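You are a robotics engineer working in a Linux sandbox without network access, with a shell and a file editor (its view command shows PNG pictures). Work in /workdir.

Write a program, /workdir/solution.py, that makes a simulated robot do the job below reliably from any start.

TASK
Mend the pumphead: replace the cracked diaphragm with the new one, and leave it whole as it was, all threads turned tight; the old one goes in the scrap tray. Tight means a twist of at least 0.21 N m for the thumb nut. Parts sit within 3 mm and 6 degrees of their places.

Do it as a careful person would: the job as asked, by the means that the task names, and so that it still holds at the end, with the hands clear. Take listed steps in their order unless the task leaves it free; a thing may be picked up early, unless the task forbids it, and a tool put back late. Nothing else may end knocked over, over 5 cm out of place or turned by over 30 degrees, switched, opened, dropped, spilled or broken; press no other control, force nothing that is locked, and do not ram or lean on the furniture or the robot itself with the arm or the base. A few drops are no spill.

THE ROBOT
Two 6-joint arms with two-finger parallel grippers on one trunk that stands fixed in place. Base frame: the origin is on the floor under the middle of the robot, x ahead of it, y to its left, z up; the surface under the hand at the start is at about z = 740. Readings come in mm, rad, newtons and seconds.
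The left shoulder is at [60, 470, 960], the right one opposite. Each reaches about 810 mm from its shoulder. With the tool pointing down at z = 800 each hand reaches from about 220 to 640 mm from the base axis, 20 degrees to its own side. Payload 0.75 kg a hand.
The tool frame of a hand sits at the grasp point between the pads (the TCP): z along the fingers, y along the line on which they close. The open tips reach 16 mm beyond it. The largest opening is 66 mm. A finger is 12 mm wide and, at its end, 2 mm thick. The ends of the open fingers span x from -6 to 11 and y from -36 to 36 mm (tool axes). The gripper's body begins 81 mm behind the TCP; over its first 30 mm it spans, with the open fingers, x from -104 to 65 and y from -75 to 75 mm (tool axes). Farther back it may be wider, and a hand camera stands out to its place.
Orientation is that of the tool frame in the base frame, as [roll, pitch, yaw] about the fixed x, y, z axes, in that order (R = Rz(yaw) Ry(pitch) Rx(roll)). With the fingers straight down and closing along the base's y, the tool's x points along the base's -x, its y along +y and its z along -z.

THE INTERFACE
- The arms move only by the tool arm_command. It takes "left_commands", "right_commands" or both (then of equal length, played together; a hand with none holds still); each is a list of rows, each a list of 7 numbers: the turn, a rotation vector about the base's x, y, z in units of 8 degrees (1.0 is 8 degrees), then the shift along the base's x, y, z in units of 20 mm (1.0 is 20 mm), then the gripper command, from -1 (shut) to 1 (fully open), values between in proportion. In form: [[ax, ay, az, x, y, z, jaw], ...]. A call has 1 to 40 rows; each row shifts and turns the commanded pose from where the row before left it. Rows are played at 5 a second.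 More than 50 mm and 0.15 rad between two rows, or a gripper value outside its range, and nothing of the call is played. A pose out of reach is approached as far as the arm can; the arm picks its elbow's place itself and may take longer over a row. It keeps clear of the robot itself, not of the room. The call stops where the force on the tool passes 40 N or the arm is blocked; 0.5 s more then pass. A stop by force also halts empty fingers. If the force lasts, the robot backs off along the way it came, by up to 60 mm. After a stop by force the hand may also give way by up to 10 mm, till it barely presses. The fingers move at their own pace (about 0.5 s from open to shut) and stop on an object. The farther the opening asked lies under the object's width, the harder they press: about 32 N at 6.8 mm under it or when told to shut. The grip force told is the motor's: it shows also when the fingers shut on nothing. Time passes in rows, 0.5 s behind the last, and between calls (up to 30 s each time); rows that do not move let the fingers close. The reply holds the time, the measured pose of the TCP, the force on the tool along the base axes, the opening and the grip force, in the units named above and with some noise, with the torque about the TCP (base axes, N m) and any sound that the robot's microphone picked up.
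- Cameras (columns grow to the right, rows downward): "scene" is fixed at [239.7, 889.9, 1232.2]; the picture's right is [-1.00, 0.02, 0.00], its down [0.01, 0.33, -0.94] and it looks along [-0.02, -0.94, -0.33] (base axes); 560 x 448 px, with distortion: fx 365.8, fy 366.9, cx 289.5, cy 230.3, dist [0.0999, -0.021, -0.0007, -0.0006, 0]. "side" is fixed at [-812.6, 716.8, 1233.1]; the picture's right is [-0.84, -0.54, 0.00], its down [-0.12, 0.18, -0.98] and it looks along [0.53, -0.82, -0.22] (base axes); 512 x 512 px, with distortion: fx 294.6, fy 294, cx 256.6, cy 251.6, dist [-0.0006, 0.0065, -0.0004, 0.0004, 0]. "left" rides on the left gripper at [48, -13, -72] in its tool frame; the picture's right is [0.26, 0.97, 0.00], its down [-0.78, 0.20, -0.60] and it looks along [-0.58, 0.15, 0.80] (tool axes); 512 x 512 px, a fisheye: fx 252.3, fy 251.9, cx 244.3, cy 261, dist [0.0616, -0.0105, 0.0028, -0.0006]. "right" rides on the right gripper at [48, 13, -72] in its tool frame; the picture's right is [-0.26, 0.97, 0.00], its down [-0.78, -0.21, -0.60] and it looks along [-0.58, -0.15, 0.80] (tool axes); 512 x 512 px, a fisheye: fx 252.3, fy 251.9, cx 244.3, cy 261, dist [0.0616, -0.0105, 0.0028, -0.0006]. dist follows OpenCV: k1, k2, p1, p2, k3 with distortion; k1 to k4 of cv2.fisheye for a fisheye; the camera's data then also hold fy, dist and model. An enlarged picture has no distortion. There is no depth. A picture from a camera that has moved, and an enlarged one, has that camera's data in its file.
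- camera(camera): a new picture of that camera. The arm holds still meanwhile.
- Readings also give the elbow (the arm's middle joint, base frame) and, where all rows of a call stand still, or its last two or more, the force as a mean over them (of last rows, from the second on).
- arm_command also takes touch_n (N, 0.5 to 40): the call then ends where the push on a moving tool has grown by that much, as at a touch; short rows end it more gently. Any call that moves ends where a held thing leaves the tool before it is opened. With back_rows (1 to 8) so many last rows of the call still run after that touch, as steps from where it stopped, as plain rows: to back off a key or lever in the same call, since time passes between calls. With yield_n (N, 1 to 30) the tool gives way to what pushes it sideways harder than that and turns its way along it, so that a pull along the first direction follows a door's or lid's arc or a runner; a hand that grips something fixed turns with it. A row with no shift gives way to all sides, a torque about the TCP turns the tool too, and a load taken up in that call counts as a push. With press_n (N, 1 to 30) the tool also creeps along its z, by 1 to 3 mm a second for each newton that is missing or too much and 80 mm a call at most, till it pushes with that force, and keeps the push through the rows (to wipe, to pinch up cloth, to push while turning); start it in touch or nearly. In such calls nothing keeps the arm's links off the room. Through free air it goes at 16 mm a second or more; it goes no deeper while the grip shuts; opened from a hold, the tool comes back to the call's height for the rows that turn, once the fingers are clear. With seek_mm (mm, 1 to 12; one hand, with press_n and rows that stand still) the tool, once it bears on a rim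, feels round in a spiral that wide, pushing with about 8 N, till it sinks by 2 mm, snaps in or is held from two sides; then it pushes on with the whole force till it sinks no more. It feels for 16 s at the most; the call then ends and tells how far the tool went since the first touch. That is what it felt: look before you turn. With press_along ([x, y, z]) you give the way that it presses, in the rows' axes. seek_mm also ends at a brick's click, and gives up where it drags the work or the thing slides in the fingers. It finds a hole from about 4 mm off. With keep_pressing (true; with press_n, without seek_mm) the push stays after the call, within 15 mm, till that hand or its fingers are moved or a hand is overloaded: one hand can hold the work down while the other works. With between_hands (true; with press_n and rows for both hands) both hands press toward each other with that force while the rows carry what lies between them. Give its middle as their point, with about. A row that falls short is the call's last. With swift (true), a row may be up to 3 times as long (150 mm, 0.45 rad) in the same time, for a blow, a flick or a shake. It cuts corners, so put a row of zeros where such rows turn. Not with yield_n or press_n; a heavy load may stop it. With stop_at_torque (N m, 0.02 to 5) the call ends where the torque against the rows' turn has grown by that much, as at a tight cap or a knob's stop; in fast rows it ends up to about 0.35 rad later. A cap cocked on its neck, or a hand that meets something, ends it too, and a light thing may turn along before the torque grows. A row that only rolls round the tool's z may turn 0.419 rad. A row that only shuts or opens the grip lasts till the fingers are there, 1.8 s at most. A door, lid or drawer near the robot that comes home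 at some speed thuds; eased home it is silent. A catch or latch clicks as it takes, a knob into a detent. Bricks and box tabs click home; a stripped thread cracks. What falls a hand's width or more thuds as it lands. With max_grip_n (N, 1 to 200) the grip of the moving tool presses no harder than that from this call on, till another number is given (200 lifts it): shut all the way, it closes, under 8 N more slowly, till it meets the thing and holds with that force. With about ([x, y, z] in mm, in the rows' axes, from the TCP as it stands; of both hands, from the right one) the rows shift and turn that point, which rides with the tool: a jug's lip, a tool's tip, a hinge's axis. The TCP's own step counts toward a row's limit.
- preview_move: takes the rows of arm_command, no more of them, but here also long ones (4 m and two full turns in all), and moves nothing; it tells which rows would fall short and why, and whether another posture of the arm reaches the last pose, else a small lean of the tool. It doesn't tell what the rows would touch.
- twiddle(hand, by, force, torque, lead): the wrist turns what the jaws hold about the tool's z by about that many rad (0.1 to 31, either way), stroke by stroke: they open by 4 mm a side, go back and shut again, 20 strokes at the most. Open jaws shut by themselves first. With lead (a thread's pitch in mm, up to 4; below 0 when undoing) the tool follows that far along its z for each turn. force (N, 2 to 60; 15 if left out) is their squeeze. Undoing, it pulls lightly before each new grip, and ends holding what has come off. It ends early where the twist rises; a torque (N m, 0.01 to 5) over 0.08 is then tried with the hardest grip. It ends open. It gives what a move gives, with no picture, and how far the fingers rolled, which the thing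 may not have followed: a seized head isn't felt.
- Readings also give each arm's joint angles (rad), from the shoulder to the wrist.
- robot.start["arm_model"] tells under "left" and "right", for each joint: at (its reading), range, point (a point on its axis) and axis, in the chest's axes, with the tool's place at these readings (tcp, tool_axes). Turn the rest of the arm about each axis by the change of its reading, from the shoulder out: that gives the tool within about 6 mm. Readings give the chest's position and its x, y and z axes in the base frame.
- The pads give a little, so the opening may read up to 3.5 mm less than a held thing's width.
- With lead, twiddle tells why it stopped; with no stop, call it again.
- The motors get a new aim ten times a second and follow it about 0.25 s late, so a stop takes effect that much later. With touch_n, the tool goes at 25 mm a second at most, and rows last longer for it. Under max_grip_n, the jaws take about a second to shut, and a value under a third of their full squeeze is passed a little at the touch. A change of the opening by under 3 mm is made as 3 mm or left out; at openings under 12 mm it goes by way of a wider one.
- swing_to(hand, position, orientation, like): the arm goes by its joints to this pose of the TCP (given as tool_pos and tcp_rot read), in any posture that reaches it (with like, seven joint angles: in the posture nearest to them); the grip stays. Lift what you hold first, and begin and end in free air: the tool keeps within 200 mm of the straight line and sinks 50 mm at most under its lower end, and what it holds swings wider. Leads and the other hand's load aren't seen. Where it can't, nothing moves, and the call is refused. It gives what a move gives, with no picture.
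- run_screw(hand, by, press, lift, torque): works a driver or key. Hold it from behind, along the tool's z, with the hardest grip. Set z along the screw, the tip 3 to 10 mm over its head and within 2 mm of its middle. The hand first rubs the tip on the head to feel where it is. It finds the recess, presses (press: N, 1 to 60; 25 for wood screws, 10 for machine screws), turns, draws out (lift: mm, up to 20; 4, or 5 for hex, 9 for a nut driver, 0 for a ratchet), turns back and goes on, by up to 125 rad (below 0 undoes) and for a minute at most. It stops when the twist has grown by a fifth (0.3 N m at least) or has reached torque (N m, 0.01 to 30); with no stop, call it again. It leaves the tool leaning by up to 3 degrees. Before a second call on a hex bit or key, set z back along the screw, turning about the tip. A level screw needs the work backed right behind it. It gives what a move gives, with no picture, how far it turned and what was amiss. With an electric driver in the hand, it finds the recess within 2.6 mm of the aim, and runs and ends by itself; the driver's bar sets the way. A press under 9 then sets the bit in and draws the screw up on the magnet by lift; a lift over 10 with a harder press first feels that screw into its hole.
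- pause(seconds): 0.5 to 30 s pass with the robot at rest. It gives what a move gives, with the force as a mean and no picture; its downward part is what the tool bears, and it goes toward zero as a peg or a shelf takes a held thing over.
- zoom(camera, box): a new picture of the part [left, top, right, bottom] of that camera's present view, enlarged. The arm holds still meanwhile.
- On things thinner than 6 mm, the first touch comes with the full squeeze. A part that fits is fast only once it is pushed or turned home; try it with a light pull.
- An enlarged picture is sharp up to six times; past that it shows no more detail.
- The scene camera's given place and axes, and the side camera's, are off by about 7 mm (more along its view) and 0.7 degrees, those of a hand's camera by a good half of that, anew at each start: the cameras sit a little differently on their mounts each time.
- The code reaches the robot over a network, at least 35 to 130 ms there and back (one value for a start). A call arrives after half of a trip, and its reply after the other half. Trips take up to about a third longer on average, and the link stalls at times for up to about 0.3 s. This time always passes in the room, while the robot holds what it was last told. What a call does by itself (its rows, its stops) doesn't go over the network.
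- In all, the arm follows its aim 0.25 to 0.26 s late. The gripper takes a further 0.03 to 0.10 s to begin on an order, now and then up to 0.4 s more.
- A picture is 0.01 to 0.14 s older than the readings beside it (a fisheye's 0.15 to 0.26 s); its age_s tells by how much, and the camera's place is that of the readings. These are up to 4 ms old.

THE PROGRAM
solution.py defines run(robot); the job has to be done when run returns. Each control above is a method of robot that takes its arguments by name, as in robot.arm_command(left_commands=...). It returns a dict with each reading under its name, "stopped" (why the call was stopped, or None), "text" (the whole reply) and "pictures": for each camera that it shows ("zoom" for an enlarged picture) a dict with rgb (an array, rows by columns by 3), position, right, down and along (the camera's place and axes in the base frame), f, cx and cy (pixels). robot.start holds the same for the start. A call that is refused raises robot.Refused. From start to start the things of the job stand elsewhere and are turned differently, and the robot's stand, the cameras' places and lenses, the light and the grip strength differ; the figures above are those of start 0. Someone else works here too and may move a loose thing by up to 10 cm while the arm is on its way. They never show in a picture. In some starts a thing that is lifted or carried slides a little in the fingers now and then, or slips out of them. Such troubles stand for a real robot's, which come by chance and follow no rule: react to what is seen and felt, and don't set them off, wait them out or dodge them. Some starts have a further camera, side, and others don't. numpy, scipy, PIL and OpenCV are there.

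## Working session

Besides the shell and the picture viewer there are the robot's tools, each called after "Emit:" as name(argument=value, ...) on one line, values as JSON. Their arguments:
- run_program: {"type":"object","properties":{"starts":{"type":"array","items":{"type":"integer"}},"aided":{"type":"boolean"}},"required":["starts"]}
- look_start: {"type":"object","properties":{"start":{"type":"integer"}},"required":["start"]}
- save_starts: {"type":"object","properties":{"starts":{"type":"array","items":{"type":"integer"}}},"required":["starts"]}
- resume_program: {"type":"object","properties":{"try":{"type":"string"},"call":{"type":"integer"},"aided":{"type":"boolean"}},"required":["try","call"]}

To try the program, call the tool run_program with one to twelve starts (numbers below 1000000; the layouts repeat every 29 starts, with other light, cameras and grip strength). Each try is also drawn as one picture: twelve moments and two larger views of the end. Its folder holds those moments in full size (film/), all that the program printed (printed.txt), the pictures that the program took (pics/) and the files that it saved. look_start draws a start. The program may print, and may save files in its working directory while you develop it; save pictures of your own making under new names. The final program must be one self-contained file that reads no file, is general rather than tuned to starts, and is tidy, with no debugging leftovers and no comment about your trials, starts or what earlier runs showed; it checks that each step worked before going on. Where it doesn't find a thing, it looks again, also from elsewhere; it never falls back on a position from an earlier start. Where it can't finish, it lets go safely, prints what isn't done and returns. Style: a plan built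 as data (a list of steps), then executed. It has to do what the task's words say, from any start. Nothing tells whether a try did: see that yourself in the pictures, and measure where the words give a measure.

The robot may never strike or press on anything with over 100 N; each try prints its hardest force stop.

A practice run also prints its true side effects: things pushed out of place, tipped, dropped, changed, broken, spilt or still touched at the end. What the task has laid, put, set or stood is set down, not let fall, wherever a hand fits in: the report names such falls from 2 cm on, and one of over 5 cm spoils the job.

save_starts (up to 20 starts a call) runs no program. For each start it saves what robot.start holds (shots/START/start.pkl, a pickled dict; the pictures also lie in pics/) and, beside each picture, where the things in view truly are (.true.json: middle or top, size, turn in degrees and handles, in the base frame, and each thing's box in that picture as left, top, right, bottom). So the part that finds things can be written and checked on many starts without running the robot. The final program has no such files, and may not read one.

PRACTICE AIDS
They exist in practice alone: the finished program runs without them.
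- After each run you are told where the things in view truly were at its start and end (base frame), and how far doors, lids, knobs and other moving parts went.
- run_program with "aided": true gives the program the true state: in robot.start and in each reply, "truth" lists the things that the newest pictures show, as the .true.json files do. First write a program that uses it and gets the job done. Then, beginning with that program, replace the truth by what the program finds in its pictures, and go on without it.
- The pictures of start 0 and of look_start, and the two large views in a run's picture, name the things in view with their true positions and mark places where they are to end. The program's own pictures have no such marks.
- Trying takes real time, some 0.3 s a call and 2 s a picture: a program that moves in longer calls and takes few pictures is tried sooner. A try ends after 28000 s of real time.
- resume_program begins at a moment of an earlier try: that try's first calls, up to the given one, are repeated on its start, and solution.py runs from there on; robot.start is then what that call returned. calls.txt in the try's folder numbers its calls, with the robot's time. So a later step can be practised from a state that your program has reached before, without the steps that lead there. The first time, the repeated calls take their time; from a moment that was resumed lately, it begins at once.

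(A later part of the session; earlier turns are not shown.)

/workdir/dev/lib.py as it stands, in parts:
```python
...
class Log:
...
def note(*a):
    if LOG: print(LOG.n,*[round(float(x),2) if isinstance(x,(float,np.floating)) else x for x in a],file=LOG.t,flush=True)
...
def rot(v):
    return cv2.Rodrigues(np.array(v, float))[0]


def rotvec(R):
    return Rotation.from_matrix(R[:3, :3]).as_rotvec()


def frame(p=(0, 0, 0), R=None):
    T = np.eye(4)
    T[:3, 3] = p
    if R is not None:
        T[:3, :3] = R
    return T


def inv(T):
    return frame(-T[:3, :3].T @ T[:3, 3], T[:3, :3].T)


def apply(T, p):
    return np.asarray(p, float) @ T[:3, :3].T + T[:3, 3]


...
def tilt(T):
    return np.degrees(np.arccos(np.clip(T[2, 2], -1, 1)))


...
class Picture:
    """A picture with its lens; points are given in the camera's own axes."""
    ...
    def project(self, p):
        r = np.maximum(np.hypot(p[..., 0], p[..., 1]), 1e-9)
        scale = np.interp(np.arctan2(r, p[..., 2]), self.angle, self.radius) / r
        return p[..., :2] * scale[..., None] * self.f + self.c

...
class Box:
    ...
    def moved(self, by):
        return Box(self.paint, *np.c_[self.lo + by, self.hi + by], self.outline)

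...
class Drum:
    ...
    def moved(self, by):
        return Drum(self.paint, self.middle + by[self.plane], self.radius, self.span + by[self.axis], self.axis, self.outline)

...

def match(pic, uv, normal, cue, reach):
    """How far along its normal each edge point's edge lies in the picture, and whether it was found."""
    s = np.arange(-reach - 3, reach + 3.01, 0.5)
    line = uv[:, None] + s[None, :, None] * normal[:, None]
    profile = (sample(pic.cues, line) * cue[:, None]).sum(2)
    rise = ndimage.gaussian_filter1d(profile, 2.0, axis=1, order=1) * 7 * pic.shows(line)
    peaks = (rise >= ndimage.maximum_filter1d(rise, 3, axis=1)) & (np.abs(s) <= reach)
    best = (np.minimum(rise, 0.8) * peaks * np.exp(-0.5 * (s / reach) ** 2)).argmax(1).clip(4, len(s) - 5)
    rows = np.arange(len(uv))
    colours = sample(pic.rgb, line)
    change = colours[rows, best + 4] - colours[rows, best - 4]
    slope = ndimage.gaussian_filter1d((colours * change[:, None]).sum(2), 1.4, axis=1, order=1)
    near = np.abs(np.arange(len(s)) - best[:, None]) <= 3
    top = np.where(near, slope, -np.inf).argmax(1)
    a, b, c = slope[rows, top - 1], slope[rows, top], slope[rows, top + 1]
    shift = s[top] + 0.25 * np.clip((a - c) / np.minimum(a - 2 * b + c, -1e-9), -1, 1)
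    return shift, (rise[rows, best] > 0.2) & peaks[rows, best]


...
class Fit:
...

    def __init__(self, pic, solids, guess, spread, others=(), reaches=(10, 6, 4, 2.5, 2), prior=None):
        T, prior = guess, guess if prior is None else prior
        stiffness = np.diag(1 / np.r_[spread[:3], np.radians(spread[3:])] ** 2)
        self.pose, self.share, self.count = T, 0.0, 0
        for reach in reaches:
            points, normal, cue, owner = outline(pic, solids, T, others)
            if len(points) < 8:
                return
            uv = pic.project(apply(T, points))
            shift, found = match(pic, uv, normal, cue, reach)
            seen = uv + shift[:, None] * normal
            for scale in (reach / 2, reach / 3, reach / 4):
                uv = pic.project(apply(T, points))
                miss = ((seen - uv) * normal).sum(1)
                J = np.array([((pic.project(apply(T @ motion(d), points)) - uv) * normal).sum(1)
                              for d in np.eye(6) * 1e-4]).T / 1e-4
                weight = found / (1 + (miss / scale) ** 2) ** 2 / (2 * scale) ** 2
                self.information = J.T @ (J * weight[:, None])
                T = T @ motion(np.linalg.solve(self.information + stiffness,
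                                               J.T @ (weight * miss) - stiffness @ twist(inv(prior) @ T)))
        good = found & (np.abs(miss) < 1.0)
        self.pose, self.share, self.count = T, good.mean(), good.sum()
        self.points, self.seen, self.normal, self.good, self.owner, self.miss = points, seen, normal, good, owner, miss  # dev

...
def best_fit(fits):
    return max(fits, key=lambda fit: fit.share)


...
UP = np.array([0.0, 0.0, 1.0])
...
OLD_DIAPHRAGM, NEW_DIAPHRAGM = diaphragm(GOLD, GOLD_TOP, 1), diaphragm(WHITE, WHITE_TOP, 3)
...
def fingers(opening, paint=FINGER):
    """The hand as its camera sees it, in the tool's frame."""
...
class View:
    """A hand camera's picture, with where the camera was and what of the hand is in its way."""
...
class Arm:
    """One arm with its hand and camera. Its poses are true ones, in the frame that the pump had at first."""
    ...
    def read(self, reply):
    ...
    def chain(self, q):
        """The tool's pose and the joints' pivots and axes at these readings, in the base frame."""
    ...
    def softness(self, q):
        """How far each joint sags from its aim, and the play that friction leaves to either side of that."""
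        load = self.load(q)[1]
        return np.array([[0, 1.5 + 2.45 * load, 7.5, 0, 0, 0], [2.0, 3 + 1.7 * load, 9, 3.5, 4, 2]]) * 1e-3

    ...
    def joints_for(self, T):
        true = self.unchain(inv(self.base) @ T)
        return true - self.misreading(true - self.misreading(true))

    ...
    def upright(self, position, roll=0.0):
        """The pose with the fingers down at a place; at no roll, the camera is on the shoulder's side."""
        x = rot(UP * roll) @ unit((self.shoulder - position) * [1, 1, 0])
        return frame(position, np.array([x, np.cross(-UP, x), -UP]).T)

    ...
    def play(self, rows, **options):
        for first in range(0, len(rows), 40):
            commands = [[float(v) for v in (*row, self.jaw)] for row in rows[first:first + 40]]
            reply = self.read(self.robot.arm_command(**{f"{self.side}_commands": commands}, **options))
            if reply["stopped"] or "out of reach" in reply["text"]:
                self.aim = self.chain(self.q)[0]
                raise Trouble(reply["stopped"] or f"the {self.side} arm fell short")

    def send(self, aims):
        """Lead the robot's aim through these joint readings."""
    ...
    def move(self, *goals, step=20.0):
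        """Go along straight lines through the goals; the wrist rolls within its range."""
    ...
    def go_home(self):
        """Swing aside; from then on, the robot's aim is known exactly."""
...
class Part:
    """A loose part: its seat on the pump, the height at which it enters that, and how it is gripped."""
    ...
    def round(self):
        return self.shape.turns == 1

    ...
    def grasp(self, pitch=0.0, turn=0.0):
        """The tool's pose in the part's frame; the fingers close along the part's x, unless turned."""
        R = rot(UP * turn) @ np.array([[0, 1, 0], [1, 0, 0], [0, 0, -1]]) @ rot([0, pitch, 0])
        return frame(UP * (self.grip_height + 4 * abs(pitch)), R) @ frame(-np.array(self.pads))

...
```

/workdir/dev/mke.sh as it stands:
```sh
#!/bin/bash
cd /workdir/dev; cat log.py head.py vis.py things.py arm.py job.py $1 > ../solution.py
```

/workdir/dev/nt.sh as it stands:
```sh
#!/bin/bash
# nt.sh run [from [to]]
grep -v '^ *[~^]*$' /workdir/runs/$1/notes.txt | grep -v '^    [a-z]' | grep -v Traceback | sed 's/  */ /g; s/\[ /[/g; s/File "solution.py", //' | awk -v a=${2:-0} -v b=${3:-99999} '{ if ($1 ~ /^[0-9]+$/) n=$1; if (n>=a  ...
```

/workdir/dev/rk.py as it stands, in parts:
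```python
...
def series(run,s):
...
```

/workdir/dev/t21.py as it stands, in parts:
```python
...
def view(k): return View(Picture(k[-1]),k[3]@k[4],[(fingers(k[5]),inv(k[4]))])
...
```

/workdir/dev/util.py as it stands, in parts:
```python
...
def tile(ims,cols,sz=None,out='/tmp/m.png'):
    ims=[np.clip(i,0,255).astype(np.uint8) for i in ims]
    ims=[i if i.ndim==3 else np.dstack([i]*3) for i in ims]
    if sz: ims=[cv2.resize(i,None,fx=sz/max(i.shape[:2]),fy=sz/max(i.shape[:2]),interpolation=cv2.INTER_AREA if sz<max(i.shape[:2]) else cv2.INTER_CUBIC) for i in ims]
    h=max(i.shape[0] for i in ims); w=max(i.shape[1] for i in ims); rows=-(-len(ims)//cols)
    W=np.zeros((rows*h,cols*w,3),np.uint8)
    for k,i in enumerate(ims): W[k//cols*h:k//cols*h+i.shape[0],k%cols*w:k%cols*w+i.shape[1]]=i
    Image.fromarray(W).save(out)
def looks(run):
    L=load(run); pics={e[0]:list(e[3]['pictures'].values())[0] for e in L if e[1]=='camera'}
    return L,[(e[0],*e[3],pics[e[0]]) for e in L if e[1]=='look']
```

```bash
cd /workdir/dev && W=500 ./nt.sh 017_start17
```

```text
2 right hand would fall short: row 2 (row 2: joint 6 at its end (1 is at the shoulder); short by 1.0 mm and 0.332 rad; another posture of the arm reaches the last pose)
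2 right hand would fall short: row 19, 22, 23, 24, 25, 26, 27, 28, 29, 30, 31, 32, 33, 34, 35, 36, 37, 38, 39, 40 (row 19: the arm is stretched; short by 3.0 mm and 0.0 rad; no clear posture reaches the last pose from here; it does with the tool turned by [0.07, -0.262, 0.0] rad about the base axes)
2 start [['0.332'], 'right hand would fall short: row 19, 22, 23, 24, 25, 26, 27, 28, 29, 30, 31, 32, 33, 34, 3', ['0.332'], 'right hand would fall short: row 19, 22, 23, 24, 25, 26, 27, 28, 29, 30, 31, 32, 33, 34, 3']
3 zero [['0.332'], 'right hand would fall short: row 19, 22, 23, 24, 25, 26, 27, 28, 29, 30, 31, 32, 33, 34, 3', ['0.332'], 'right hand would fall short: row 19, 22, 23, 24, 25, 26, 27, 28, 29, 30, 31, 32, 33, 34, 3']
4 zero [['0.332'], 'right hand would fall short: row 19, 22, 23, 24, 25, 26, 27, 28, 29, 30, 31, 32, 33, 34, 3', ['0.332'], 'right hand would fall short: row 19, 22, 23, 24, 25, 26, 27, 28, 29, 30, 31, 32, 33, 34, 3']
5 zero [['0.332'], 'right hand would fall short: row 19, 22, 23, 24, 25, 26, 27, 28, 29, 30, 31, 32, 33, 34, 3', ['0.332'], 'right hand would fall short: row 19, 22, 23, 24, 25, 26, 27, 28, 29, 30, 31, 32, 33, 34, 3']
6 zero [['0.332'], 'right hand would fall short: row 19, 22, 23, 24, 25, 26, 27, 28, 29, 30, 31, 32, 33, 34, 3', ['0.332'], 'right hand would fall short: row 19, 22, 23, 24, 25, 26, 27, 28, 29, 30, 31, 32, 33, 34, 3']
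7 zero40 [['0.332'], 'right hand would fall short: row 19, 22, 23, 24, 25, 26, 27, 28, 29, 30, 31, 32, 33, 34, 3', ['0.332'], 'right hand would fall short: row 19, 22, 23, 24, 25, 26, 27, 28, 29, 30, 31, 32, 33, 34, 3']
8 tiny40 [['0.332'], 'right hand would fall short: row 18, 19, 20, 21, 22, 23, 24, 25, 26, 27, 28, 29, 30, 31, 3', ['0.332'], 'right hand would fall short: row 18, 19, 20, 21, 22, 23, 24, 25, 26, 27, 28, 29, 30, 31, 3']
9 long [['0.332'], 'right hand would fall short: row 18, 19, 20, 21, 22, 23, 24, 25, 26, 27, 28, 29, 30, 31, 3', ['0.332'], 'right hand would fall short: row 18, 19, 20, 21, 22, 23, 24, 25, 26, 27, 28, 29, 30, 31, 3']
10 long [['0.332'], 'right hand would fall short: row 18, 19, 20, 21, 22, 23, 24, 25, 26, 27, 28, 29, 30, 31, 3', ['0.332'], 'right hand would fall short: row 18, 19, 20, 21, 22, 23, 24, 25, 26, 27, 28, 29, 30, 31, 3']
11 long [['0.332'], 'right hand would fall short: row 18, 19, 20, 21, 22, 23, 24, 25, 26, 27, 28, 29, 30, 31, 3', ['0.332'], 'right hand would fall short: row 18, 19, 20, 21, 22, 23, 24, 25, 26, 27, 28, 29, 30, 31, 3']
12 long [['0.332'], 'right hand would fall short: row 18, 19, 20, 21, 22, 23, 24, 25, 26, 27, 28, 29, 30, 31, 3', ['0.332'], 'right hand would fall short: row 18, 19, 20, 21, 22, 23, 24, 25, 26, 27, 28, 29, 30, 31, 3']
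13 long [['0.332'], 'right hand would fall short: row 18, 19, 21, 22, 23, 24, 25, 26, 27, 28, 29, 30, 31, 32, 3', ['0.332'], 'right hand would fall short: row 18, 19, 21, 22, 23, 24, 25, 26, 27, 28, 29, 30, 31, 32, 3']
14 swing [['0.332'], 'right hand would fall short: row 19, 22, 23, 24, 25, 26, 27, 28, 29, 30, 31, 32, 33, 34, 3', ['0.332'], 'right hand would fall short: row 19, 22, 23, 24, 25, 26, 27, 28, 29, 30, 31, 32, 33, 34, 3']
```

```bash
cd /workdir/dev && cat e5.py; cut -c1-170 ../runs/011_start2/notes.txt | head -70
```

```text
def jmove(a,dq,n):
    q0=a.unchain(a.aim); rows=[]
    for t in np.linspace(0,1,n+1)[1:]:
        T=a.chain(q0+t*dq)[0]; rows.append(np.r_[rotvec(T@inv(a.aim))/np.radians(8),(T[:3,3]-a.aim[:3,3])/20]); a.aim=T
    a.play(rows)
def run(robot):
    robot=Log(robot)
    for side,s in (('left',1),('right',-1)):
        a=Arm(robot,side)
        for r,z in ((300,930),(380,900),(460,900),(540,900),(570,880),(500,1020),(330,1020)):
            T=a.upright([60+r*np.cos(.5),s*(470-r*np.sin(.5)),z]); a.read(robot.swing_to(hand=side,position=list(T[:3,3]),orientation=list(Rotation.from_matrix(T[:3,:3]).as_euler('xyz')))); a.aim=T
            for sg,n in ((-1,3),(1,3),(-1,8),(1,8)):
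                d=sg*np.array([.03,.07,-.07,.03,.03,.03]); jmove(a,d,n); lag=a.q-a.unchain(a.aim)
                keep('lag',(side,a.q,np.sign(d),n,lag)); note(side,r,z,sg,n,lag*1e3,a.reply[side+'_contact_force'])
2 left 300 930 -1 3 [ 4.64 23.26 -5.17  2.37  6.08  2.73] [4.5, -3.2, 0.6]
3 left 300 930 1 3 [-4.25  0.3  19.24 -6.33 -5.55 -0.27] [-4.2, 2.3, -1.1]
4 left 300 930 -1 8 [ 0.38 20.87 -2.22  2.47  3.37 -3.52] [5.6, -2.9, 0.5]
5 left 300 930 1 8 [-0.72 -2.84 19.34 -6.28 -4.5   2.24] [-4.6, 2.3, 0.3]
7 left 380 900 -1 3 [ 5.84 25.55 -0.1   1.69  0.72  3.24] [6.6, -3.5, -1.1]
8 left 380 900 1 3 [-1.09  4.4  14.69 -6.42 -6.09  1.19] [-5.5, 3.6, -0.8]
9 left 380 900 -1 8 [ 2.39 26.52 -0.36  6.24  2.05 -2.52] [6.3, -3.7, -1.0]
10 left 380 900 1 8 [-0.23  7.53 11.36 -6.32  0.13  4.97] [-5.9, 3.2, -0.8]
12 left 460 900 -1 3 [ 0.6  35.44 -4.77  5.22  7.61  3.22] [7.6, -3.6, -1.4]
13 left 460 900 1 3 [-3.96  6.21 13.24 -1.77  1.55 -2.11] [-5.8, 3.9, -0.6]
14 left 460 900 -1 8 [-0.72 30.99  0.64  3.12  2.42 -3.18] [7.7, -4.5, -1.1]
15 left 460 900 1 8 [-2.71  6.66 12.12 -5.05  2.2  -3.68] [-6.5, 3.6, 0.2]
17 left 540 900 -1 3 [ 0.19 36.87  0.83  4.63  2.56  1.95] [10.7, -5.6, 0.6]
18 left 540 900 1 3 [  1.54   2.02  25.5   -6.7  -10.52  -0.13] [-7.7, 3.9, -0.1]
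19 left 540 900 -1 8 [ 1.19 38.35 -1.14  2.67  1.02  3.33] [10.3, -5.3, -0.8]
20 left 540 900 1 8 [-0.47  2.   22.13 -3.7  -7.14 -2.63] [-9.0, 5.4, -0.7]
22 left 570 880 -1 3 [-0.55 41.88 -7.28  6.85  8.71  0.91] [13.2, -7.1, -0.8]
23 left 570 880 1 3 [-2.22 10.89  5.12 -3.69  4.98 -3.7 ] [-11.2, 6.2, -0.4]
24 left 570 880 -1 8 [-0.4  34.79 10.86  4.91 -6.43 -0.39] [14.2, -6.5, -0.5]
25 left 570 880 1 8 [-2.6   2.88 23.07 -4.67 -7.96 -2.95] [-12.5, 6.0, -0.9]
27 left 500 1020 -1 3 [ 4.49 36.12  0.3   0.11  0.76  1.64] [11.0, -5.2, 3.0]
28 left 500 1020 1 3 [ 1.77  0.78 24.93 -7.51 -6.67  5.31] [-8.0, 4.1, -2.9]
29 left 500 1020 -1 8 [ 1.42 35.63 -1.3   5.09  4.    1.83] [11.1, -5.3, 2.7]
30 left 500 1020 1 8 [-1.94  6.21 16.17 -4.61 -1.38 -0.15] [-9.7, 4.9, -3.9]
32 left 330 1020 -1 3 [ 4.07 19.65 -0.14  2.16  3.71  4.05] [5.3, -3.3, 1.7]
33 left 330 1020 1 3 [ 4.33  0.38 15.87 -6.64 -0.25  2.45] [-4.2, 2.0, -2.3]
34 left 330 1020 -1 8 [ 2.43 22.62 -2.27  1.03  6.9   6.5 ] [5.9, -4.0, 1.4]
35 left 330 1020 1 8 [-1.99 -1.01 18.1  -6.72 -1.1  -1.84] [-4.7, 2.5, -2.1]
37 right 300 930 -1 3 [ 4.43 21.33 -0.88  2.32  3.81  6.18] [4.4, 1.9, -0.7]
38 right 300 930 1 3 [ 0.7  -1.62 14.57 -1.82 -2.96 -2.78] [-2.8, -2.8, -1.3]
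39 right 300 930 -1 8 [-0.43 18.22 -0.64  4.74  4.55 -2.84] [4.4, 2.9, 0.2]
40 right 300 930 1 8 [-4.06  2.12 12.69 -0.73  1.18 -4.04] [-3.7, -2.2, -2.0]
42 right 380 900 -1 3 [ 0.71 30.05 -3.77  3.72  7.88 -0.62] [5.4, 3.3, -1.7]
43 right 380 900 1 3 [ 1.04  1.37 14.85 -8.64 -4.21  4.83] [-4.3, -3.0, -0.3]
44 right 380 900 -1 8 [ 2.59 30.52 -4.03  1.53  4.71  4.43] [5.6, 3.5, -2.0]
45 right 380 900 1 8 [-4.36  5.41 12.47 -1.9  -1.89 -3.82] [-4.3, -3.2, -0.7]
47 right 460 900 -1 3 [ 2.06 32.11 -0.82  2.08  2.89  3.36] [7.0, 3.7, -1.4]
48 right 460 900 1 3 [-2.07  5.05 11.48 -0.48 -0.53 -2.31] [-5.6, -3.7, -1.0]
49 right 460 900 -1 8 [ 0.27 33.27 -0.56  3.13  1.45  1.2 ] [6.3, 2.5, -1.8]
50 right 460 900 1 8 [-3.4   2.02 16.81  0.38 -4.83 -3.94] [-5.0, -3.6, 0.4]
52 right 540 900 -1 3 [ 1.21 39.38  2.44  3.51  3.48  5.47] [10.8, 5.2, 0.9]
53 right 540 900 1 3 [  0.85   2.91  22.13  -1.61 -11.04   0.68] [-8.7, -4.4, -0.9]
54 right 540 900 -1 8 [ 2.26 43.72 -6.43  1.53  5.93  4.8 ] [10.9, 5.8, -0.6]
55 right 540 900 1 8 [-2.24  2.87 22.23 -1.7  -8.1  -4.41] [-8.7, -4.6, -0.8]
57 right 570 880 -1 3 [ 1.06 43.27 -4.8   3.68  9.75  1.1 ] [13.1, 6.7, -1.1]
58 right 570 880 1 3 [ -0.04  -1.67  29.74  -4.66 -10.08  -2.09] [-10.0, -5.5, -0.4]
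59 right 570 880 -1 8 [ 3.21 43.39 -2.28 -0.31  7.06  3.71] [11.9, 6.4, -0.6]
60 right 570 880 1 8 [-1.37  4.65 16.33 -3.68 -2.   -3.54] [-9.2, -6.0, -0.5]
62 right 500 1020 -1 3 [-0.89 30.68  6.47  5.09  1.17  1.93] [7.0, 3.5, -0.2]
63 right 500 1020 1 3 [-0.84  4.04 16.09 -5.72 -2.17 -5.81] [-8.5, -3.8, -3.0]
64 right 500 1020 -1 8 [-0.79 37.77 -5.22  6.99  7.74 -1.98] [9.7, 5.2, 2.3]
65 right 500 1020 1 8 [ -1.21   1.56  20.51  -3.6  -10.08   0.05] [-8.2, -4.2, -2.8]
67 right 330 1020 -1 3 [-0.78 23.97 -2.41  2.06  5.42 -4.32] [5.5, 2.4, 1.9]
68 right 330 1020 1 3 [-1.04 -1.98 17.42 -3.65 -5.45 -0.8 ] [-2.9, -1.9, -1.7]
69 right 330 1020 -1 8 [ 2.13 23.29 -4.45  5.1   8.52  6.01] [4.3, 3.4, 1.2]
70 right 330 1020 1 8 [ 1.32  0.5  14.7  -4.62 -1.19  1.68] [-5.1, -2.1, -2.7]
```

```bash
cd /workdir/dev && cat > e8.py <<'E'
def run(robot):
    robot=Log(robot); A=Arm(robot,'right'); B=Arm(robot,'left'); B.go_home(); A.go_home()
    T=A.upright(np.array([400,-60,230])); q=A.joints_for(T); sag,play=A.softness(q); d=np.array([1,1,-1,1,1,1])
    def probe(tag,amp=4e-3):
        hi=q-sag+d*play; lo=q-sag-d*(play+amp*np.array([1,2,3,1,2,1]))
        A.send([lo,lo,hi,hi,hi]); P=A.pose
        note(tag,np.round((A.q-q)*1e3,1),np.round(T[:3,:3].T@(P-T)[:3,3],1))
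    A.move(T)
    for rep in range(3):
        for k in range(10): probe('small')
        A.move(A.upright(np.array([330,-300,200])),T); note('long')
    for k in range(6): robot.pause(seconds=8); probe('pause')
    for k in range(6): A.move(A.upright(np.array([330,-300,200])),T); probe('long')
    for k in range(8): A.play(np.zeros((3,6))); note('zero',np.round((A.q-q)*1e3,1))
E
./mke.sh e8.py
```

```text
(no output)
```

Emit:
run_program(starts=[17], aided=true)

```text
start 17: the program ran to its end; ended at 190 s after 68 calls; force stops 0; side effects: none; picture: runs/018_start17/film.png
truly, at the start (base frame, mm): new diaphragm middle [274.0, -43.0, 752.0], turned 38.0 degrees; valve plate middle [382.0, -30.0, 844.0], turned -90.0 degrees; head cover middle [382.0, -30.0, 862.0], turned -90.0 degrees; thumb nut middle [382.0, 9.0, 878.0], turned -90.0 degrees; thumb nut middle [382.0, -69.0, 878.0], turned -90.0 degrees; scrap tray top [392.0, -265.0, 744.0], turned 90.0 degrees; spare pump middle [382.0, -70.0, 810.0], turned -90.0 degrees; spares block middle [382.0, 140.0, 748.0], turned -90.0 degrees; blue plug middle [403.0, 300.0, 746.0], turned 90.0 degrees; blue lead middle [308.0, 323.0, 743.0]; blue plug middle [403.0, 346.0, 746.0], turned 90.0 degrees; scrap tray middle [392.0, -265.0, 752.0], turned -90.0 degrees; leaflet middle [721.0, -23.0, 873.0], turned -76.0 degrees; blue plug middle [403.0, 395.0, 746.0], turned 90.0 degrees
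truly, at the end (base frame, mm): new diaphragm middle [274.0, -43.0, 752.0], turned 38.0 degrees; valve plate middle [382.0, -30.0, 844.0], turned -90.0 degrees; head cover middle [382.0, -30.0, 862.0], turned -90.0 degrees; thumb nut middle [382.0, 9.0, 878.0], turned -90.0 degrees; thumb nut middle [382.0, -69.0, 878.0], turned -90.0 degrees; scrap tray top [392.0, -265.0, 744.0], turned 90.0 degrees; spare pump middle [382.0, -70.0, 810.0], turned -90.0 degrees; blue lead middle [308.0, 418.0, 743.0]; blue plug middle [403.0, 395.0, 746.0], turned 90.0 degrees; blue plug middle [403.0, 441.0, 746.0], turned 90.0 degrees; spares block middle [382.0, 140.0, 748.0], turned -90.0 degrees; blue plug middle [403.0, 346.0, 746.0], turned 90.0 degrees; blue lead middle [308.0, 323.0, 743.0]; blue plug middle [403.0, 488.0, 746.0], turned 90.0 degrees; blue plug middle [403.0, 300.0, 746.0], turned 90.0 degrees; scrap tray middle [392.0, -265.0, 752.0], turned -90.0 degrees
```

```bash
cd /workdir/dev && cut -c1-100 ../runs/018_start17/notes.txt
```

```text
4 small [-0.1 -2.4  4.3  0.6 -3.9 -1.7] [0.1 0.  0. ]
5 small [-2.5  1.4  2.9 -1.6 -2.3 -0.2] [ 0.1 -1.7  1.6]
6 small [-1.2 -8.  14.9  3.6 -8.9 -1.7] [1.1 0.1 0.2]
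7 small [-0.8  0.7  5.4  1.6 -6.1 -2. ] [-0.2 -0.1  2. ]
8 small [-0.4  0.6  3.3  0.6 -0.9 -1.3] [ 0.4 -0.2  1.3]
9 small [ 2.7  1.9 -2.1  1.6  0.1 -4.5] [-0.4  1.7  0.4]
10 small [ 1.3  3.9 -2.9  0.4 -1.  -2. ] [-0.8  0.7  1.2]
11 small [-2.   6.6 -8.7  5.6  2.1 -0.9] [-1.3 -0.   0.9]
12 small [ 2.3  2.1 -0.4 -1.6 -1.7 -2.9] [-0.4  0.8  1. ]
13 small [-2.2  0.6  2.   3.6 -0.6 -0.6] [ 0.3 -0.5  0.9]
14 long
15 small [ 1.  -8.3 19.8  3.6 -9.4  0.2] [2.  1.2 1.5]
16 small [-1.1 -9.  16.1  1.6 -7.   0.3] [ 1.7 -0.3  0. ]
17 small [ 1.1 -3.1  7.8 -0.6 -1.7 -1.8] [1.2 0.4 0.7]
18 small [-3.7 -4.5  7.7  5.6 -3.2 -0.2] [ 0.9 -0.9 -0.1]
19 small [-0.2 -1.   6.4 -1.6 -3.4 -4.4] [ 0.6 -0.5  1.4]
20 small [-2.7  1.8 -3.1  3.6  3.4 -1.2] [ 0.1 -0.8  0. ]
21 small [ 2.2  3.8 -5.   3.6  2.2 -3. ] [-0.5  1.8  0.5]
22 small [ 1.9  4.2 -3.4  1.6 -0.7 -2.7] [-0.8  1.3  1.2]
23 small [ 2.5 -0.9  2.4  0.6  0.6 -3.3] [0.6 1.4 0.2]
24 small [ 0.1  3.7 -7.2  3.6  5.5 -4. ] [-0.3  0.7 -0.2]
25 long
26 small [-2.4 -3.7  7.9 -0.4 -4.2  0.7] [ 0.7 -1.4  0.4]
27 small [-0.4 -1.7  5.4  3.6 -3.7 -0.5] [0.3 0.5 0.7]
28 small [-1.  -3.9  8.5 -1.6 -4.7  2.3] [ 0.7 -0.9  0.5]
29 small [-0.5 -2.3  4.2  1.6  0.2 -0.3] [0.9 0.  0. ]
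30 small [  0.2 -13.7  17.3   1.6  -5.6  -3. ] [ 2.3  0.4 -2.1]
31 small [-0.7 -8.9 12.8  0.6 -3.9 -0. ] [ 1.7 -0.3 -0.9]
32 small [ 0.7 -2.   5.9 -0.4 -1.9 -2.4] [0.8 0.2 0.7]
33 small [-0.1 -2.4  4.9  4.6 -0.5 -1.8] [0.9 0.8 0.2]
34 small [ 0.  -1.6  0.8 -1.6  1.8  0.3] [ 0.5 -0.4 -0.6]
35 small [  0.3  12.5 -24.2   3.6  15.8   0.8] [-1.5  0.8 -0.6]
36 long
38 pause [-0.1 -2.9  9.8 -1.6 -8.9 -0.6] [ 0.1 -0.4  1.4]
40 pause [-3.2 -2.6  5.   3.6 -4.4  1.4] [ 0.1 -1.   0.1]
42 pause [ 0.6 -0.4  0.3  3.6  2.  -0.5] [ 0.5  1.  -0.1]
44 pause [ 1.3 -4.2  5.5  1.6 -1.3 -1.1] [ 0.8  0.9 -0.6]
46 pause [-1.8  5.4 -4.2 -0.4  1.8  0.1] [-0.5 -1.1  1.6]
48 pause [-2.   1.6 -1.8  2.6  0.2  1.1] [-0.3 -0.6  0.3]
50 long [-4.8 -5.6  8.7  3.6 -3.   1.9] [ 1.1 -1.9 -0.4]
52 long [-2.3  0.6  3.2  3.6 -3.9 -0.5] [-0.2 -0.6  1.3]
54 long [ -3.5  13.5 -21.4   0.4  11.9   2.8] [-1.7 -1.9  0.8]
56 long [-1.5  4.8 -6.1  1.6  3.4  4.7] [-0.5 -0.5  0.7]
58 long [ -4.3   6.9 -11.9   0.6   5.    3.6] [-1.3 -2.2  0.1]
60 long [ -2.3  11.7 -13.6   1.6  -0.2   1.5] [-2.7 -0.9  2.2]
61 zero [ -2.1  12.2 -14.7   1.6   0.5   1.3]
62 zero [ -2.   12.6 -15.8   1.6   1.2   1.2]
63 zero [ -1.9  13.  -16.5   1.6   1.5   1.1]
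64 zero [ -1.9  13.8 -17.9   1.6   2.1   1.1]
65 zero [ -1.8  14.2 -18.6   1.6   2.4   1. ]
66 zero [ -1.2  14.7 -19.2   1.6   2.5   0.4]
67 zero [ -1.2  14.7 -19.2   1.6   2.5   0.4]
68 zero [ -1.   15.1 -20.    1.6   2.8   0.2]
```

```bash
cd /workdir/dev && cat > e9.py <<'E'
def run(robot):
    robot=Log(robot); A=Arm(robot,'right'); B=Arm(robot,'left'); B.go_home(); A.go_home()
    T=A.upright(np.array([380,-130,260])); q=A.joints_for(T); d=np.array([1,1.5,-2,.5,1.,1]); d=d/np.linalg.norm((A.chain(q+d*1e-3)[0]-A.chain(q)[0])[:3,3])*1e-3
    for s,n,N,opt in ((1.5,1,24,{}),(3,1,24,{}),(3,4,24,{}),(3,12,16,{}),(8,1,16,{}),(3,1,24,dict(touch_n=40)),(3,1,24,dict(yield_n=30)),(3,1,24,dict(stop_at_torque=4))):
        a=q-d*s*N/2; A.aim=A.chain(a-d*25)[0]; A.read(robot.swing_to(hand='right',position=list(A.aim[:3,3]),orientation=list(Rotation.from_matrix(A.aim[:3,:3]).as_euler('xyz')))); A.send([a-d*k for k in (20,15,10,6,3,0,0)]); R=[]
        for k in range(N):
            rows=[]
            for i in range(n):
                a=a+d*s/n; U=A.chain(a)[0]; rows.append(np.r_[rotvec(U@inv(A.aim))/np.radians(8),(U[:3,3]-A.aim[:3,3])/20]); A.aim=U
            try: A.play(rows+[np.zeros(6)],**opt)
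            except Trouble: break
            P=A.chain(A.q)[0]; R.append(np.r_[T[:3,:3].T@(P-A.aim)[:3,3],T[:3,:3].T@rotvec(P@inv(A.aim))*1e3])
        R=np.array(R)
        if len(R)>3:
            t=np.arange(len(R)); R=R-np.polyfit(t,R,1)[0]*t[:,None]; R-=R.mean(0)
            note(s,n,opt,'sd',R.std(0),'step sd',np.diff(R,axis=0).std(0)); note('   x',np.round(R[:,0],1)); note('   y',np.round(R[:,1],1)); note('   roll',np.round(R[:,5],1))
E
./mke.sh e9.py
```

```text
(no output)
```

Emit:
run_program(starts=[17], aided=true)

```text
start 17: the program ran to its end; ended at 248 s after 194 calls; force stops 0; side effects: none; picture: runs/019_start17/film.png
truly, at the start (base frame, mm): new diaphragm middle [274.0, -43.0, 752.0], turned 38.0 degrees; valve plate middle [382.0, -30.0, 844.0], turned -90.0 degrees; head cover middle [382.0, -30.0, 862.0], turned -90.0 degrees; thumb nut middle [382.0, 9.0, 878.0], turned -90.0 degrees; thumb nut middle [382.0, -69.0, 878.0], turned -90.0 degrees; scrap tray top [392.0, -265.0, 744.0], turned 90.0 degrees; spare pump middle [382.0, -70.0, 810.0], turned -90.0 degrees; spares block middle [382.0, 140.0, 748.0], turned -90.0 degrees; blue plug middle [403.0, 300.0, 746.0], turned 90.0 degrees; blue lead middle [308.0, 323.0, 743.0]; blue plug middle [403.0, 346.0, 746.0], turned 90.0 degrees; scrap tray middle [392.0, -265.0, 752.0], turned -90.0 degrees; leaflet middle [721.0, -23.0, 873.0], turned -76.0 degrees; blue plug middle [403.0, 395.0, 746.0], turned 90.0 degrees
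truly, at the end (base frame, mm): new diaphragm middle [274.0, -43.0, 752.0], turned 38.0 degrees; valve plate middle [382.0, -30.0, 844.0], turned -90.0 degrees; head cover middle [382.0, -30.0, 862.0], turned -90.0 degrees; thumb nut middle [382.0, 9.0, 878.0], turned -90.0 degrees; thumb nut middle [382.0, -69.0, 878.0], turned -90.0 degrees; scrap tray top [392.0, -265.0, 744.0], turned 90.0 degrees; spare pump middle [382.0, -70.0, 810.0], turned -90.0 degrees; blue lead middle [308.0, 418.0, 743.0]; blue plug middle [403.0, 395.0, 746.0], turned 90.0 degrees; blue plug middle [403.0, 441.0, 746.0], turned 90.0 degrees; blue plug middle [403.0, 346.0, 746.0], turned 90.0 degrees; blue lead middle [308.0, 323.0, 743.0]; scrap tray middle [392.0, -265.0, 752.0], turned -90.0 degrees; blue plug middle [403.0, 488.0, 746.0], turned 90.0 degrees; blue plug middle [403.0, 300.0, 746.0], turned 90.0 degrees; spares block middle [382.0, 140.0, 748.0], turned -90.0 degrees
```

```bash
cd /workdir/dev && grep -v '>>' ../runs/019_start17/notes.txt | cut -c1-160;  grep  '>>' ../runs/019_start17/notes.txt | head -3 | cut -c1-250
```

```text
28 1.5 1 {} sd [0.47 0.51 0.36 1.6  1.62 2.58] step sd [0.53 0.63 0.51 2.3  2.12 3.19]
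28    x [-0.3 -0.3  0.   0.   0.5 -0.3 -0.4  0.4  0.  -0.7 -0.1  0.   0.5  0.7  1.4  0.2 -0.1  0.  -0.9 -0.5 -0.4 -0.3  0.4 -0. ]
28    y [-0.   0.   0.7 -0.6 -1.   0.7 -0.1  0.5  0.6  0.3  0.  -0.1 -0.1 -0.1 -0.8 -0.3 -0.2  0.4 -0.1  0.  -0.6 -0.7  0.3  1.2]
28    roll [ 1.6  1.1 -3.4 -0.8  0.7 -1.8 -2.3 -1.7 -2.2  0.4  1.9  2.5  4.1  3.6  4.2 -5.1 -0.6 -1.   1.6  1.2  3.8 -3.5 -0.9 -3.3]
54 3 1 {} sd [0.43 0.51 0.48 2.02 1.99 1.86] step sd [0.56 0.78 0.61 2.87 2.96 3.3 ]
54    x [ 0.1  0.3 -0.2 -0.   0.4  0.5  0.   0.6 -0.5 -0.4  0.1 -0.6 -0.6 -0.  -0.1 -0.1 -0.5 -0.5  0.1  0.4  1.2 -0.3 -0.2  0.4]
54    y [-0.8 -0.1 -0.3  0.3  0.4 -0.7 -0.   1.5 -0.1 -0.2  0.7 -0.   0.3  0.4 -0.3 -0.5 -0.3 -0.3  0.4 -0.4  0.3 -0.5  0.5 -0.4]
54    roll [-1.2  1.7 -1.4 -0.5  2.4 -1.7  0.2  0.2 -0.9  3.2 -0.8  0.2 -1.7  2.4 -0.4  1.7 -3.1  1.  -1.8  1.4 -3.4  0.9 -1.8  3.6]
80 3 4 {} sd [0.51 0.6  0.61 1.97 1.66 2.59] step sd [0.68 0.78 0.81 2.61 2.74 3.54]
80    x [-0.5 -0.  -0.  -0.3  0.3  0.3  0.6  0.5  0.5  0.  -1.4  0.2  0.5 -0.4 -0.7  0.1 -0.4  0.  -0.3  0.3  0.6  0.9 -0.6 -0.2]
80    y [ 1.3 -0.5  0.2 -0.7  0.4  0.3 -0.2  0.2 -0.3 -0.1 -0.6 -1.   0.2 -0.4  0.1 -0.4 -0.1  0.3  1.6  0.8 -0.2 -0.6 -0.5  0.3]
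80    roll [-2.2  1.7  3.6  1.4  1.3  4.2 -6.8 -2.9 -0.9 -0.8 -0.8  3.2  0.3 -1.5  0.5 -0.2 -0.1 -0.9 -4.6 -1.4  3.8 -1.   1.4  2.8]
98 3 12 {} sd [0.53 0.52 0.53 1.28 2.13 2.39] step sd [0.74 0.58 0.71 2.24 3.32 2.96]
98    x [-0.4 -0.4 -0.8 -0.   0.3  0.2  1.1 -0.4  0.8  0.5  0.1  0.3 -0.5  0.4 -0.6 -0.6]
98    y [-1.  -0.  -0.5  0.5  0.3  1.   0.5  0.6 -0.  -0.3 -0.2 -0.5 -0.5  0.6  0.1 -0.4]
98    roll [ 3.4  1.4  2.4 -3.5 -1.5 -5.4 -0.3 -2.1  0.1  1.2  1.5  3.7 -0.   0.3 -2.3  1. ]
116 8 1 {} sd [0.41 0.69 0.45 2.19 2.3  2.5 ] step sd [0.51 1.05 0.61 3.51 3.96 3.37]
116    x [-0.7 -0.2 -0.2  0.3  0.3  1.1  0.  -0.2  0.2 -0.5  0.1  0.3 -0.  -0.2  0.  -0.3]
116    y [-0.3  1.3  0.4 -1.2 -0.8  0.2  0.5 -0.4  0.1 -0.7  1.  -0.2 -0.5  0.4  0.8 -0.7]
116    roll [ 2.8 -3.7 -1.9 -0.3  0.8 -2.  -0.8  1.7  3.3  5.1 -3.  -1.   2.1  1.7 -2.8 -2.1]
142 3 1 {'touch_n': 40} sd [0.34 0.66 0.48 2.03 1.92 2.43] step sd [0.39 1.04 0.6  3.39 3.09 3.97]
142    x [ 0.3  0.4  0.1 -0.8 -0.3  0.2 -0.1 -0.   0.6  0.4  0.2  0.   0.1 -0.2 -0.3 -0.6 -0.4 -0.1 -0.3  0.5  0.4 -0.2  0.1  0.3]
142    y [ 0.6 -0.7  0.7 -1.1 -0.3  1.1 -0.1  0.8  0.9 -0.3 -0.9 -0.6  0.4 -0.6  0.1 -0.7 -0.1 -0.5  0.7 -1.1  0.5  0.   0.1  0.9]
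142    roll [ 1.6 -1.4  1.4 -2.6 -0.5  1.5 -2.5 -1.4  0.6  5.7  0.9 -2.   2.2 -2.7  1.6 -2.2  0.  -2.6 -2.4  4.  -0.7  4.7 -2.8 -0.5]
168 3 1 {'yield_n': 30} sd [0.24 0.4  0.3  2.22 2.25 2.43] step sd [0.33 0.61 0.48 3.34 3.03 4.39]
168    x [ 0.4 -0.3 -0.  -0.1 -0.3  0.5  0.4 -0.1 -0.1 -0.1  0.  -0.4 -0.   0.2 -0.1  0.1 -0.4 -0.1 -0.1  0.2 -0.1 -0.1  0.1  0.4]
168    y [-0.3 -0.2  0.4  0.  -0.6  1.3  0.2 -0.3 -0.3 -0.3 -0.2  0.   0.4  0.2  0.1  0.  -0.5  0.1 -0.2  0.5 -0.1 -0.5  0.2  0.1]
168    roll [ 4.  -1.1 -3.3 -0.4  1.5 -1.5  2.4 -2.6  1.3 -2.6  1.4 -1.5  2.6 -2.4  2.8 -2.1  4.2 -3.6  1.6 -1.3  2.9 -0.7 -3.5  2. ]
194 3 1 {'stop_at_torque': 4} sd [0.52 0.63 0.36 1.74 1.82 2.36] step sd [0.54 1.04 0.43 2.79 2.94 3.79]
194    x [ 0.   0.2 -0.3  0.   0.4  1.3  0.   0.1 -0.1 -0.8 -1.   0.1 -0.5 -0.5 -0.3 -0.5 -0.2  0.3  0.3  0.7  0.6  0.5  0.2 -0.8]
194    y [-0.   0.4 -0.2 -0.1 -0.   0.5 -0.4 -0.4 -0.2 -0.6  0.1  0.8 -0.3 -0.3 -0.7  0.4  1.2  0.3  0.6 -1.1  1.6 -1.1 -0.2 -0.3]
194    roll [ 1.2 -5.  -2.1  1.8  1.7 -1.3  3.7  0.7 -2.3  1.7  1.8 -1.2  2.9  1.1 -1.8 -1.5 -0.4  0.8 -1.   4.3 -5.4 -0.2 -0.8  1.5]
```

```bash
cd /workdir/dev && cat > rm.py <<'E'
from rk import *
def jac(A,q):
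    T,P,Ax=A.chain(q); return np.array([np.r_[np.cross(a,T[:3,3]-p),a] for p,a in zip(P,Ax)]).T
data=[]
for run,s in (('016_start17','right'),('016_start17','left'),('015_start17','right'),('015_start17','left')):
    A,out=series(run,s); seq=[]
    for n,q0,q,aims,r in out:
        if np.ptp(aims[:,:5],axis=0).max()<2e-4 or (run[:3]=='016' and s=='right' and (n<8 or 305<n<331 or n in(284,285))): continue
        sag,play=A.softness(q); way=np.sign(aims[-2]-aims[-1])*(np.abs(aims[-2]-aims[-1])>play*.4)
        ok=(way!=0)&((q-q0)*way>1e-3); ok[5]=False
        res=(aims[-2]-q+sag-way*play); path=np.linalg.norm(np.diff([A.chain(a)[0][:3,3] for a in aims],axis=0),axis=1).sum()
        seq.append((n,ok,way,res,jac(A,q),path))
    data.append(seq)
def score(E): 
    E=np.array(E); return np.nanmean(np.minimum(np.abs(E),.02),0)[:5]*1e3
for g in (0,.2,.35,.5,.7):
    E=[]
    for seq in data:
        b=np.zeros(6)
        for n,ok,way,res,J,path in seq: e=res-b; E.append(np.where(ok,e,np.nan)); b=b+g*e*ok
    print('gain',g,score(E))
for w,qd,qs in ((.5,.05,.01),(.5,.1,.01),(.5,.2,.01),(.7,.1,.01),(.7,.05,.01),(.7,.1,.1)):
    E=[]
    for seq in data:
        x=np.zeros(12); S=np.r_[1,1,1,.003,.003,.003]; P=np.diag(np.r_[S,[.002]*6]**2)
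        for n,ok,way,res,J,path in seq:
            Ji=np.linalg.inv(J); H=np.c_[Ji,np.diag(way)]; P[:6,:6]+=np.diag(S**2)*(qd**2*path+qs**2)
            e=res-H@x; E.append(np.where(ok,e,np.nan))
            if ok.any():
                R=(Ji@np.diag((S*w)**2)@Ji.T+np.eye(6)*.0015**2)[ok][:,ok]; H=H[ok]; K=P@H.T@np.linalg.inv(H@P@H.T+R); x=x+K@e[ok]; P=P-K@H@P
    print('kalman',w,qd,qs,score(E),x[6:]*1e3)
E
python3 rm.py 2>&1 | grep -v Warn
```

```text
  E=np.array(E); return np.nanmean(np.minimum(np.abs(E),.02),0)[:5]*1e3
gain 0 [1.5 4.2 7.1 2.3 4.7]
gain 0.2 [1.4 4.  5.3 2.2 3.6]
gain 0.35 [1.4 4.1 5.2 2.2 3.6]
gain 0.5 [1.4 4.1 5.2 2.4 3.7]
gain 0.7 [1.4 4.2 5.5 2.6 3.8]
kalman 0.5 0.05 0.01 [1.5 3.7 5.2 2.4 3.7] [-0.1 -1.6 -2.6 -0.9 -0.7  0. ]
kalman 0.5 0.1 0.01 [1.5 3.9 5.7 2.5 3.8] [-0.  -1.5 -2.5 -0.8 -0.7  0. ]
kalman 0.5 0.2 0.01 [1.5 4.2 6.1 2.7 4.1] [-0.  -1.4 -2.1 -0.6 -0.9  0. ]
kalman 0.7 0.1 0.01 [1.5 3.8 5.4 2.5 3.8] [-0.  -1.7 -2.1 -0.7 -0.4  0. ]
kalman 0.7 0.05 0.01 [1.5 3.7 5.2 2.4 3.7] [-0.1 -1.8 -2.2 -0.8 -0.4  0. ]
kalman 0.7 0.1 0.1 [1.5 3.9 5.5 2.5 3.8] [-0.  -1.7 -2.  -0.7 -0.4  0. ]
```

```bash
cd /workdir/dev && python3 - <<'E'
s=open('vis.py').read()
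s=s.replace("""    peaks = (rise >= ndimage""","""    rise = np.where(either_way & (cue[:, 3:4] != 0), np.abs(rise), rise)
    peaks = (rise >= ndimage""")
s=s.replace("def match(pic, uv, normal, cue, reach):","def match(pic, uv, normal, cue, reach, either_way):")
s=s.replace("reaches=(10, 6, 4, 2.5, 2), prior=None):","reaches=(10, 6, 4, 2.5, 2), prior=None, either_way=False):")
s=s.replace("match(pic, uv, normal, cue, reach)\n","match(pic, uv, normal, cue, reach, either_way)\n")
open('vis.py','w').write(s)
E
cat > ov.py <<'E'
from util import *
from lib import *
def view_of(k):
    n,tag,side,pose,mount,opening,p=k
    return View(Picture(p),pose@mount,[(fingers(opening),inv(mount))])
def overlay(view,fit,txt='',S=3,half=85):
    if not hasattr(fit,'points'): return view.pic.rgb
    uv=view.pic.project(apply(fit.pose,fit.points)); c=np.clip(((uv.max(0)+uv.min(0))/2).astype(int),half,512-half)
    im=cv2.resize(view.pic.rgb[c[1]-half:c[1]+half,c[0]-half:c[0]+half],None,fx=S,fy=S,interpolation=cv2.INTER_CUBIC).clip(0,255).astype(np.uint8)
    for p,g in zip(uv,fit.good): cv2.circle(im,tuple(np.rint((p-c+half+.5)*S-.5).astype(int)),2,(0,255,0) if g else (255,0,0),-1)
    cv2.putText(im,txt,(3,16),0,.55,(255,255,0),1); return im
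def truth_at(L,n,name):
    return [(np.array(t['centre']),t['yaw'],t['tilt']) for e in L if e[0]==n and e[1]=='camera' for t in e[3]['truth'] if name in t['name'] and 'centre' in t]
E
cat > t30.py <<'E'
from ov import *
L,K=looks('016_start17'); ims=[]
for name,shape,rng in (('cracked',OLD_DIAPHRAGM,(215,231)),('new',NEW_DIAPHRAGM,(259,342)),('new',NEW_DIAPHRAGM,(377,446))):
  part=Part(name,shape,frame(UP*81),91,20,19.5,(3.5,0,13)); g=part.grasp(); solids=[s.moved(-UP*19.5) for s in shape.solids]
  def held(x,z,p): return frame(np.add(part.pads,[x,0,z]),rot([0,p,0])@g[:3,:3].T)
  cur=np.zeros(3)
  for k in K:
    if rng[0]<=k[0]<=rng[1] and 'sight_held' in k[1]:
        v=view_of(k); pose=k[3]
        f=lambda d,sp=(.3,2,2,4,.5,.3),**o: v.fit(solids,pose@held(*(cur+d)),sp,either_way=True,**o)
        fixed=f(0,(.2,.1,.1,.2,.2,.1),reaches=(2.5,2))
        fit=best_fit([f(0)]+[f(np.array([0,0,p])) for p in (-.2,.2)])
        H=inv(pose)@fit.place; new=np.r_[H[0,3]-3.5,H[2,3]-13,np.arctan2(-H[0,2],-H[2,2])]
        if k[0]-rng[0]<4 or fit.share>fixed.share+.08: cur=new
        else: fit=fixed
        t=truth_at(L,k[0],name)[0]
        print(k[0],round(fixed.share,2),round(fit.share,2),cur*[1,1,57.3],np.round(apply(fit.place,-UP*7.2)-(t[0]-[382,-30,740]),1),round(tilt(fit.place)),t[2])
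        if k[0] in(215,218,259,262,265,269,297,314,445): ims.append(overlay(v,fit,str(k[0])))
tile(ims,3)
E
python3 t30.py
```

```text
Traceback (most recent call last):
  File "/workdir/dev/t30.py", line 11, in <module>
    fixed=f(0,(.2,.1,.1,.2,.2,.1),reaches=(2.5,2))
  File "/workdir/dev/t30.py", line 10, in <lambda>
    f=lambda d,sp=(.3,2,2,4,.5,.3),**o: v.fit(solids,pose@held(*(cur+d)),sp,either_way=True,**o)
                                        ~~~~~^^^^^^^^^^^^^^^^^^^^^^^^^^^^^^^^^^^^^^^^^^^^^^^^^^^
  File "/workdir/dev/lib.py", line 477, in fit
    fit = Fit(self.pic, solids, back @ guess, spread, self.hand + [(s, back @ T) for s, T in others], **options)
TypeError: Fit.__init__() got an unexpected keyword argument 'either_way'
```

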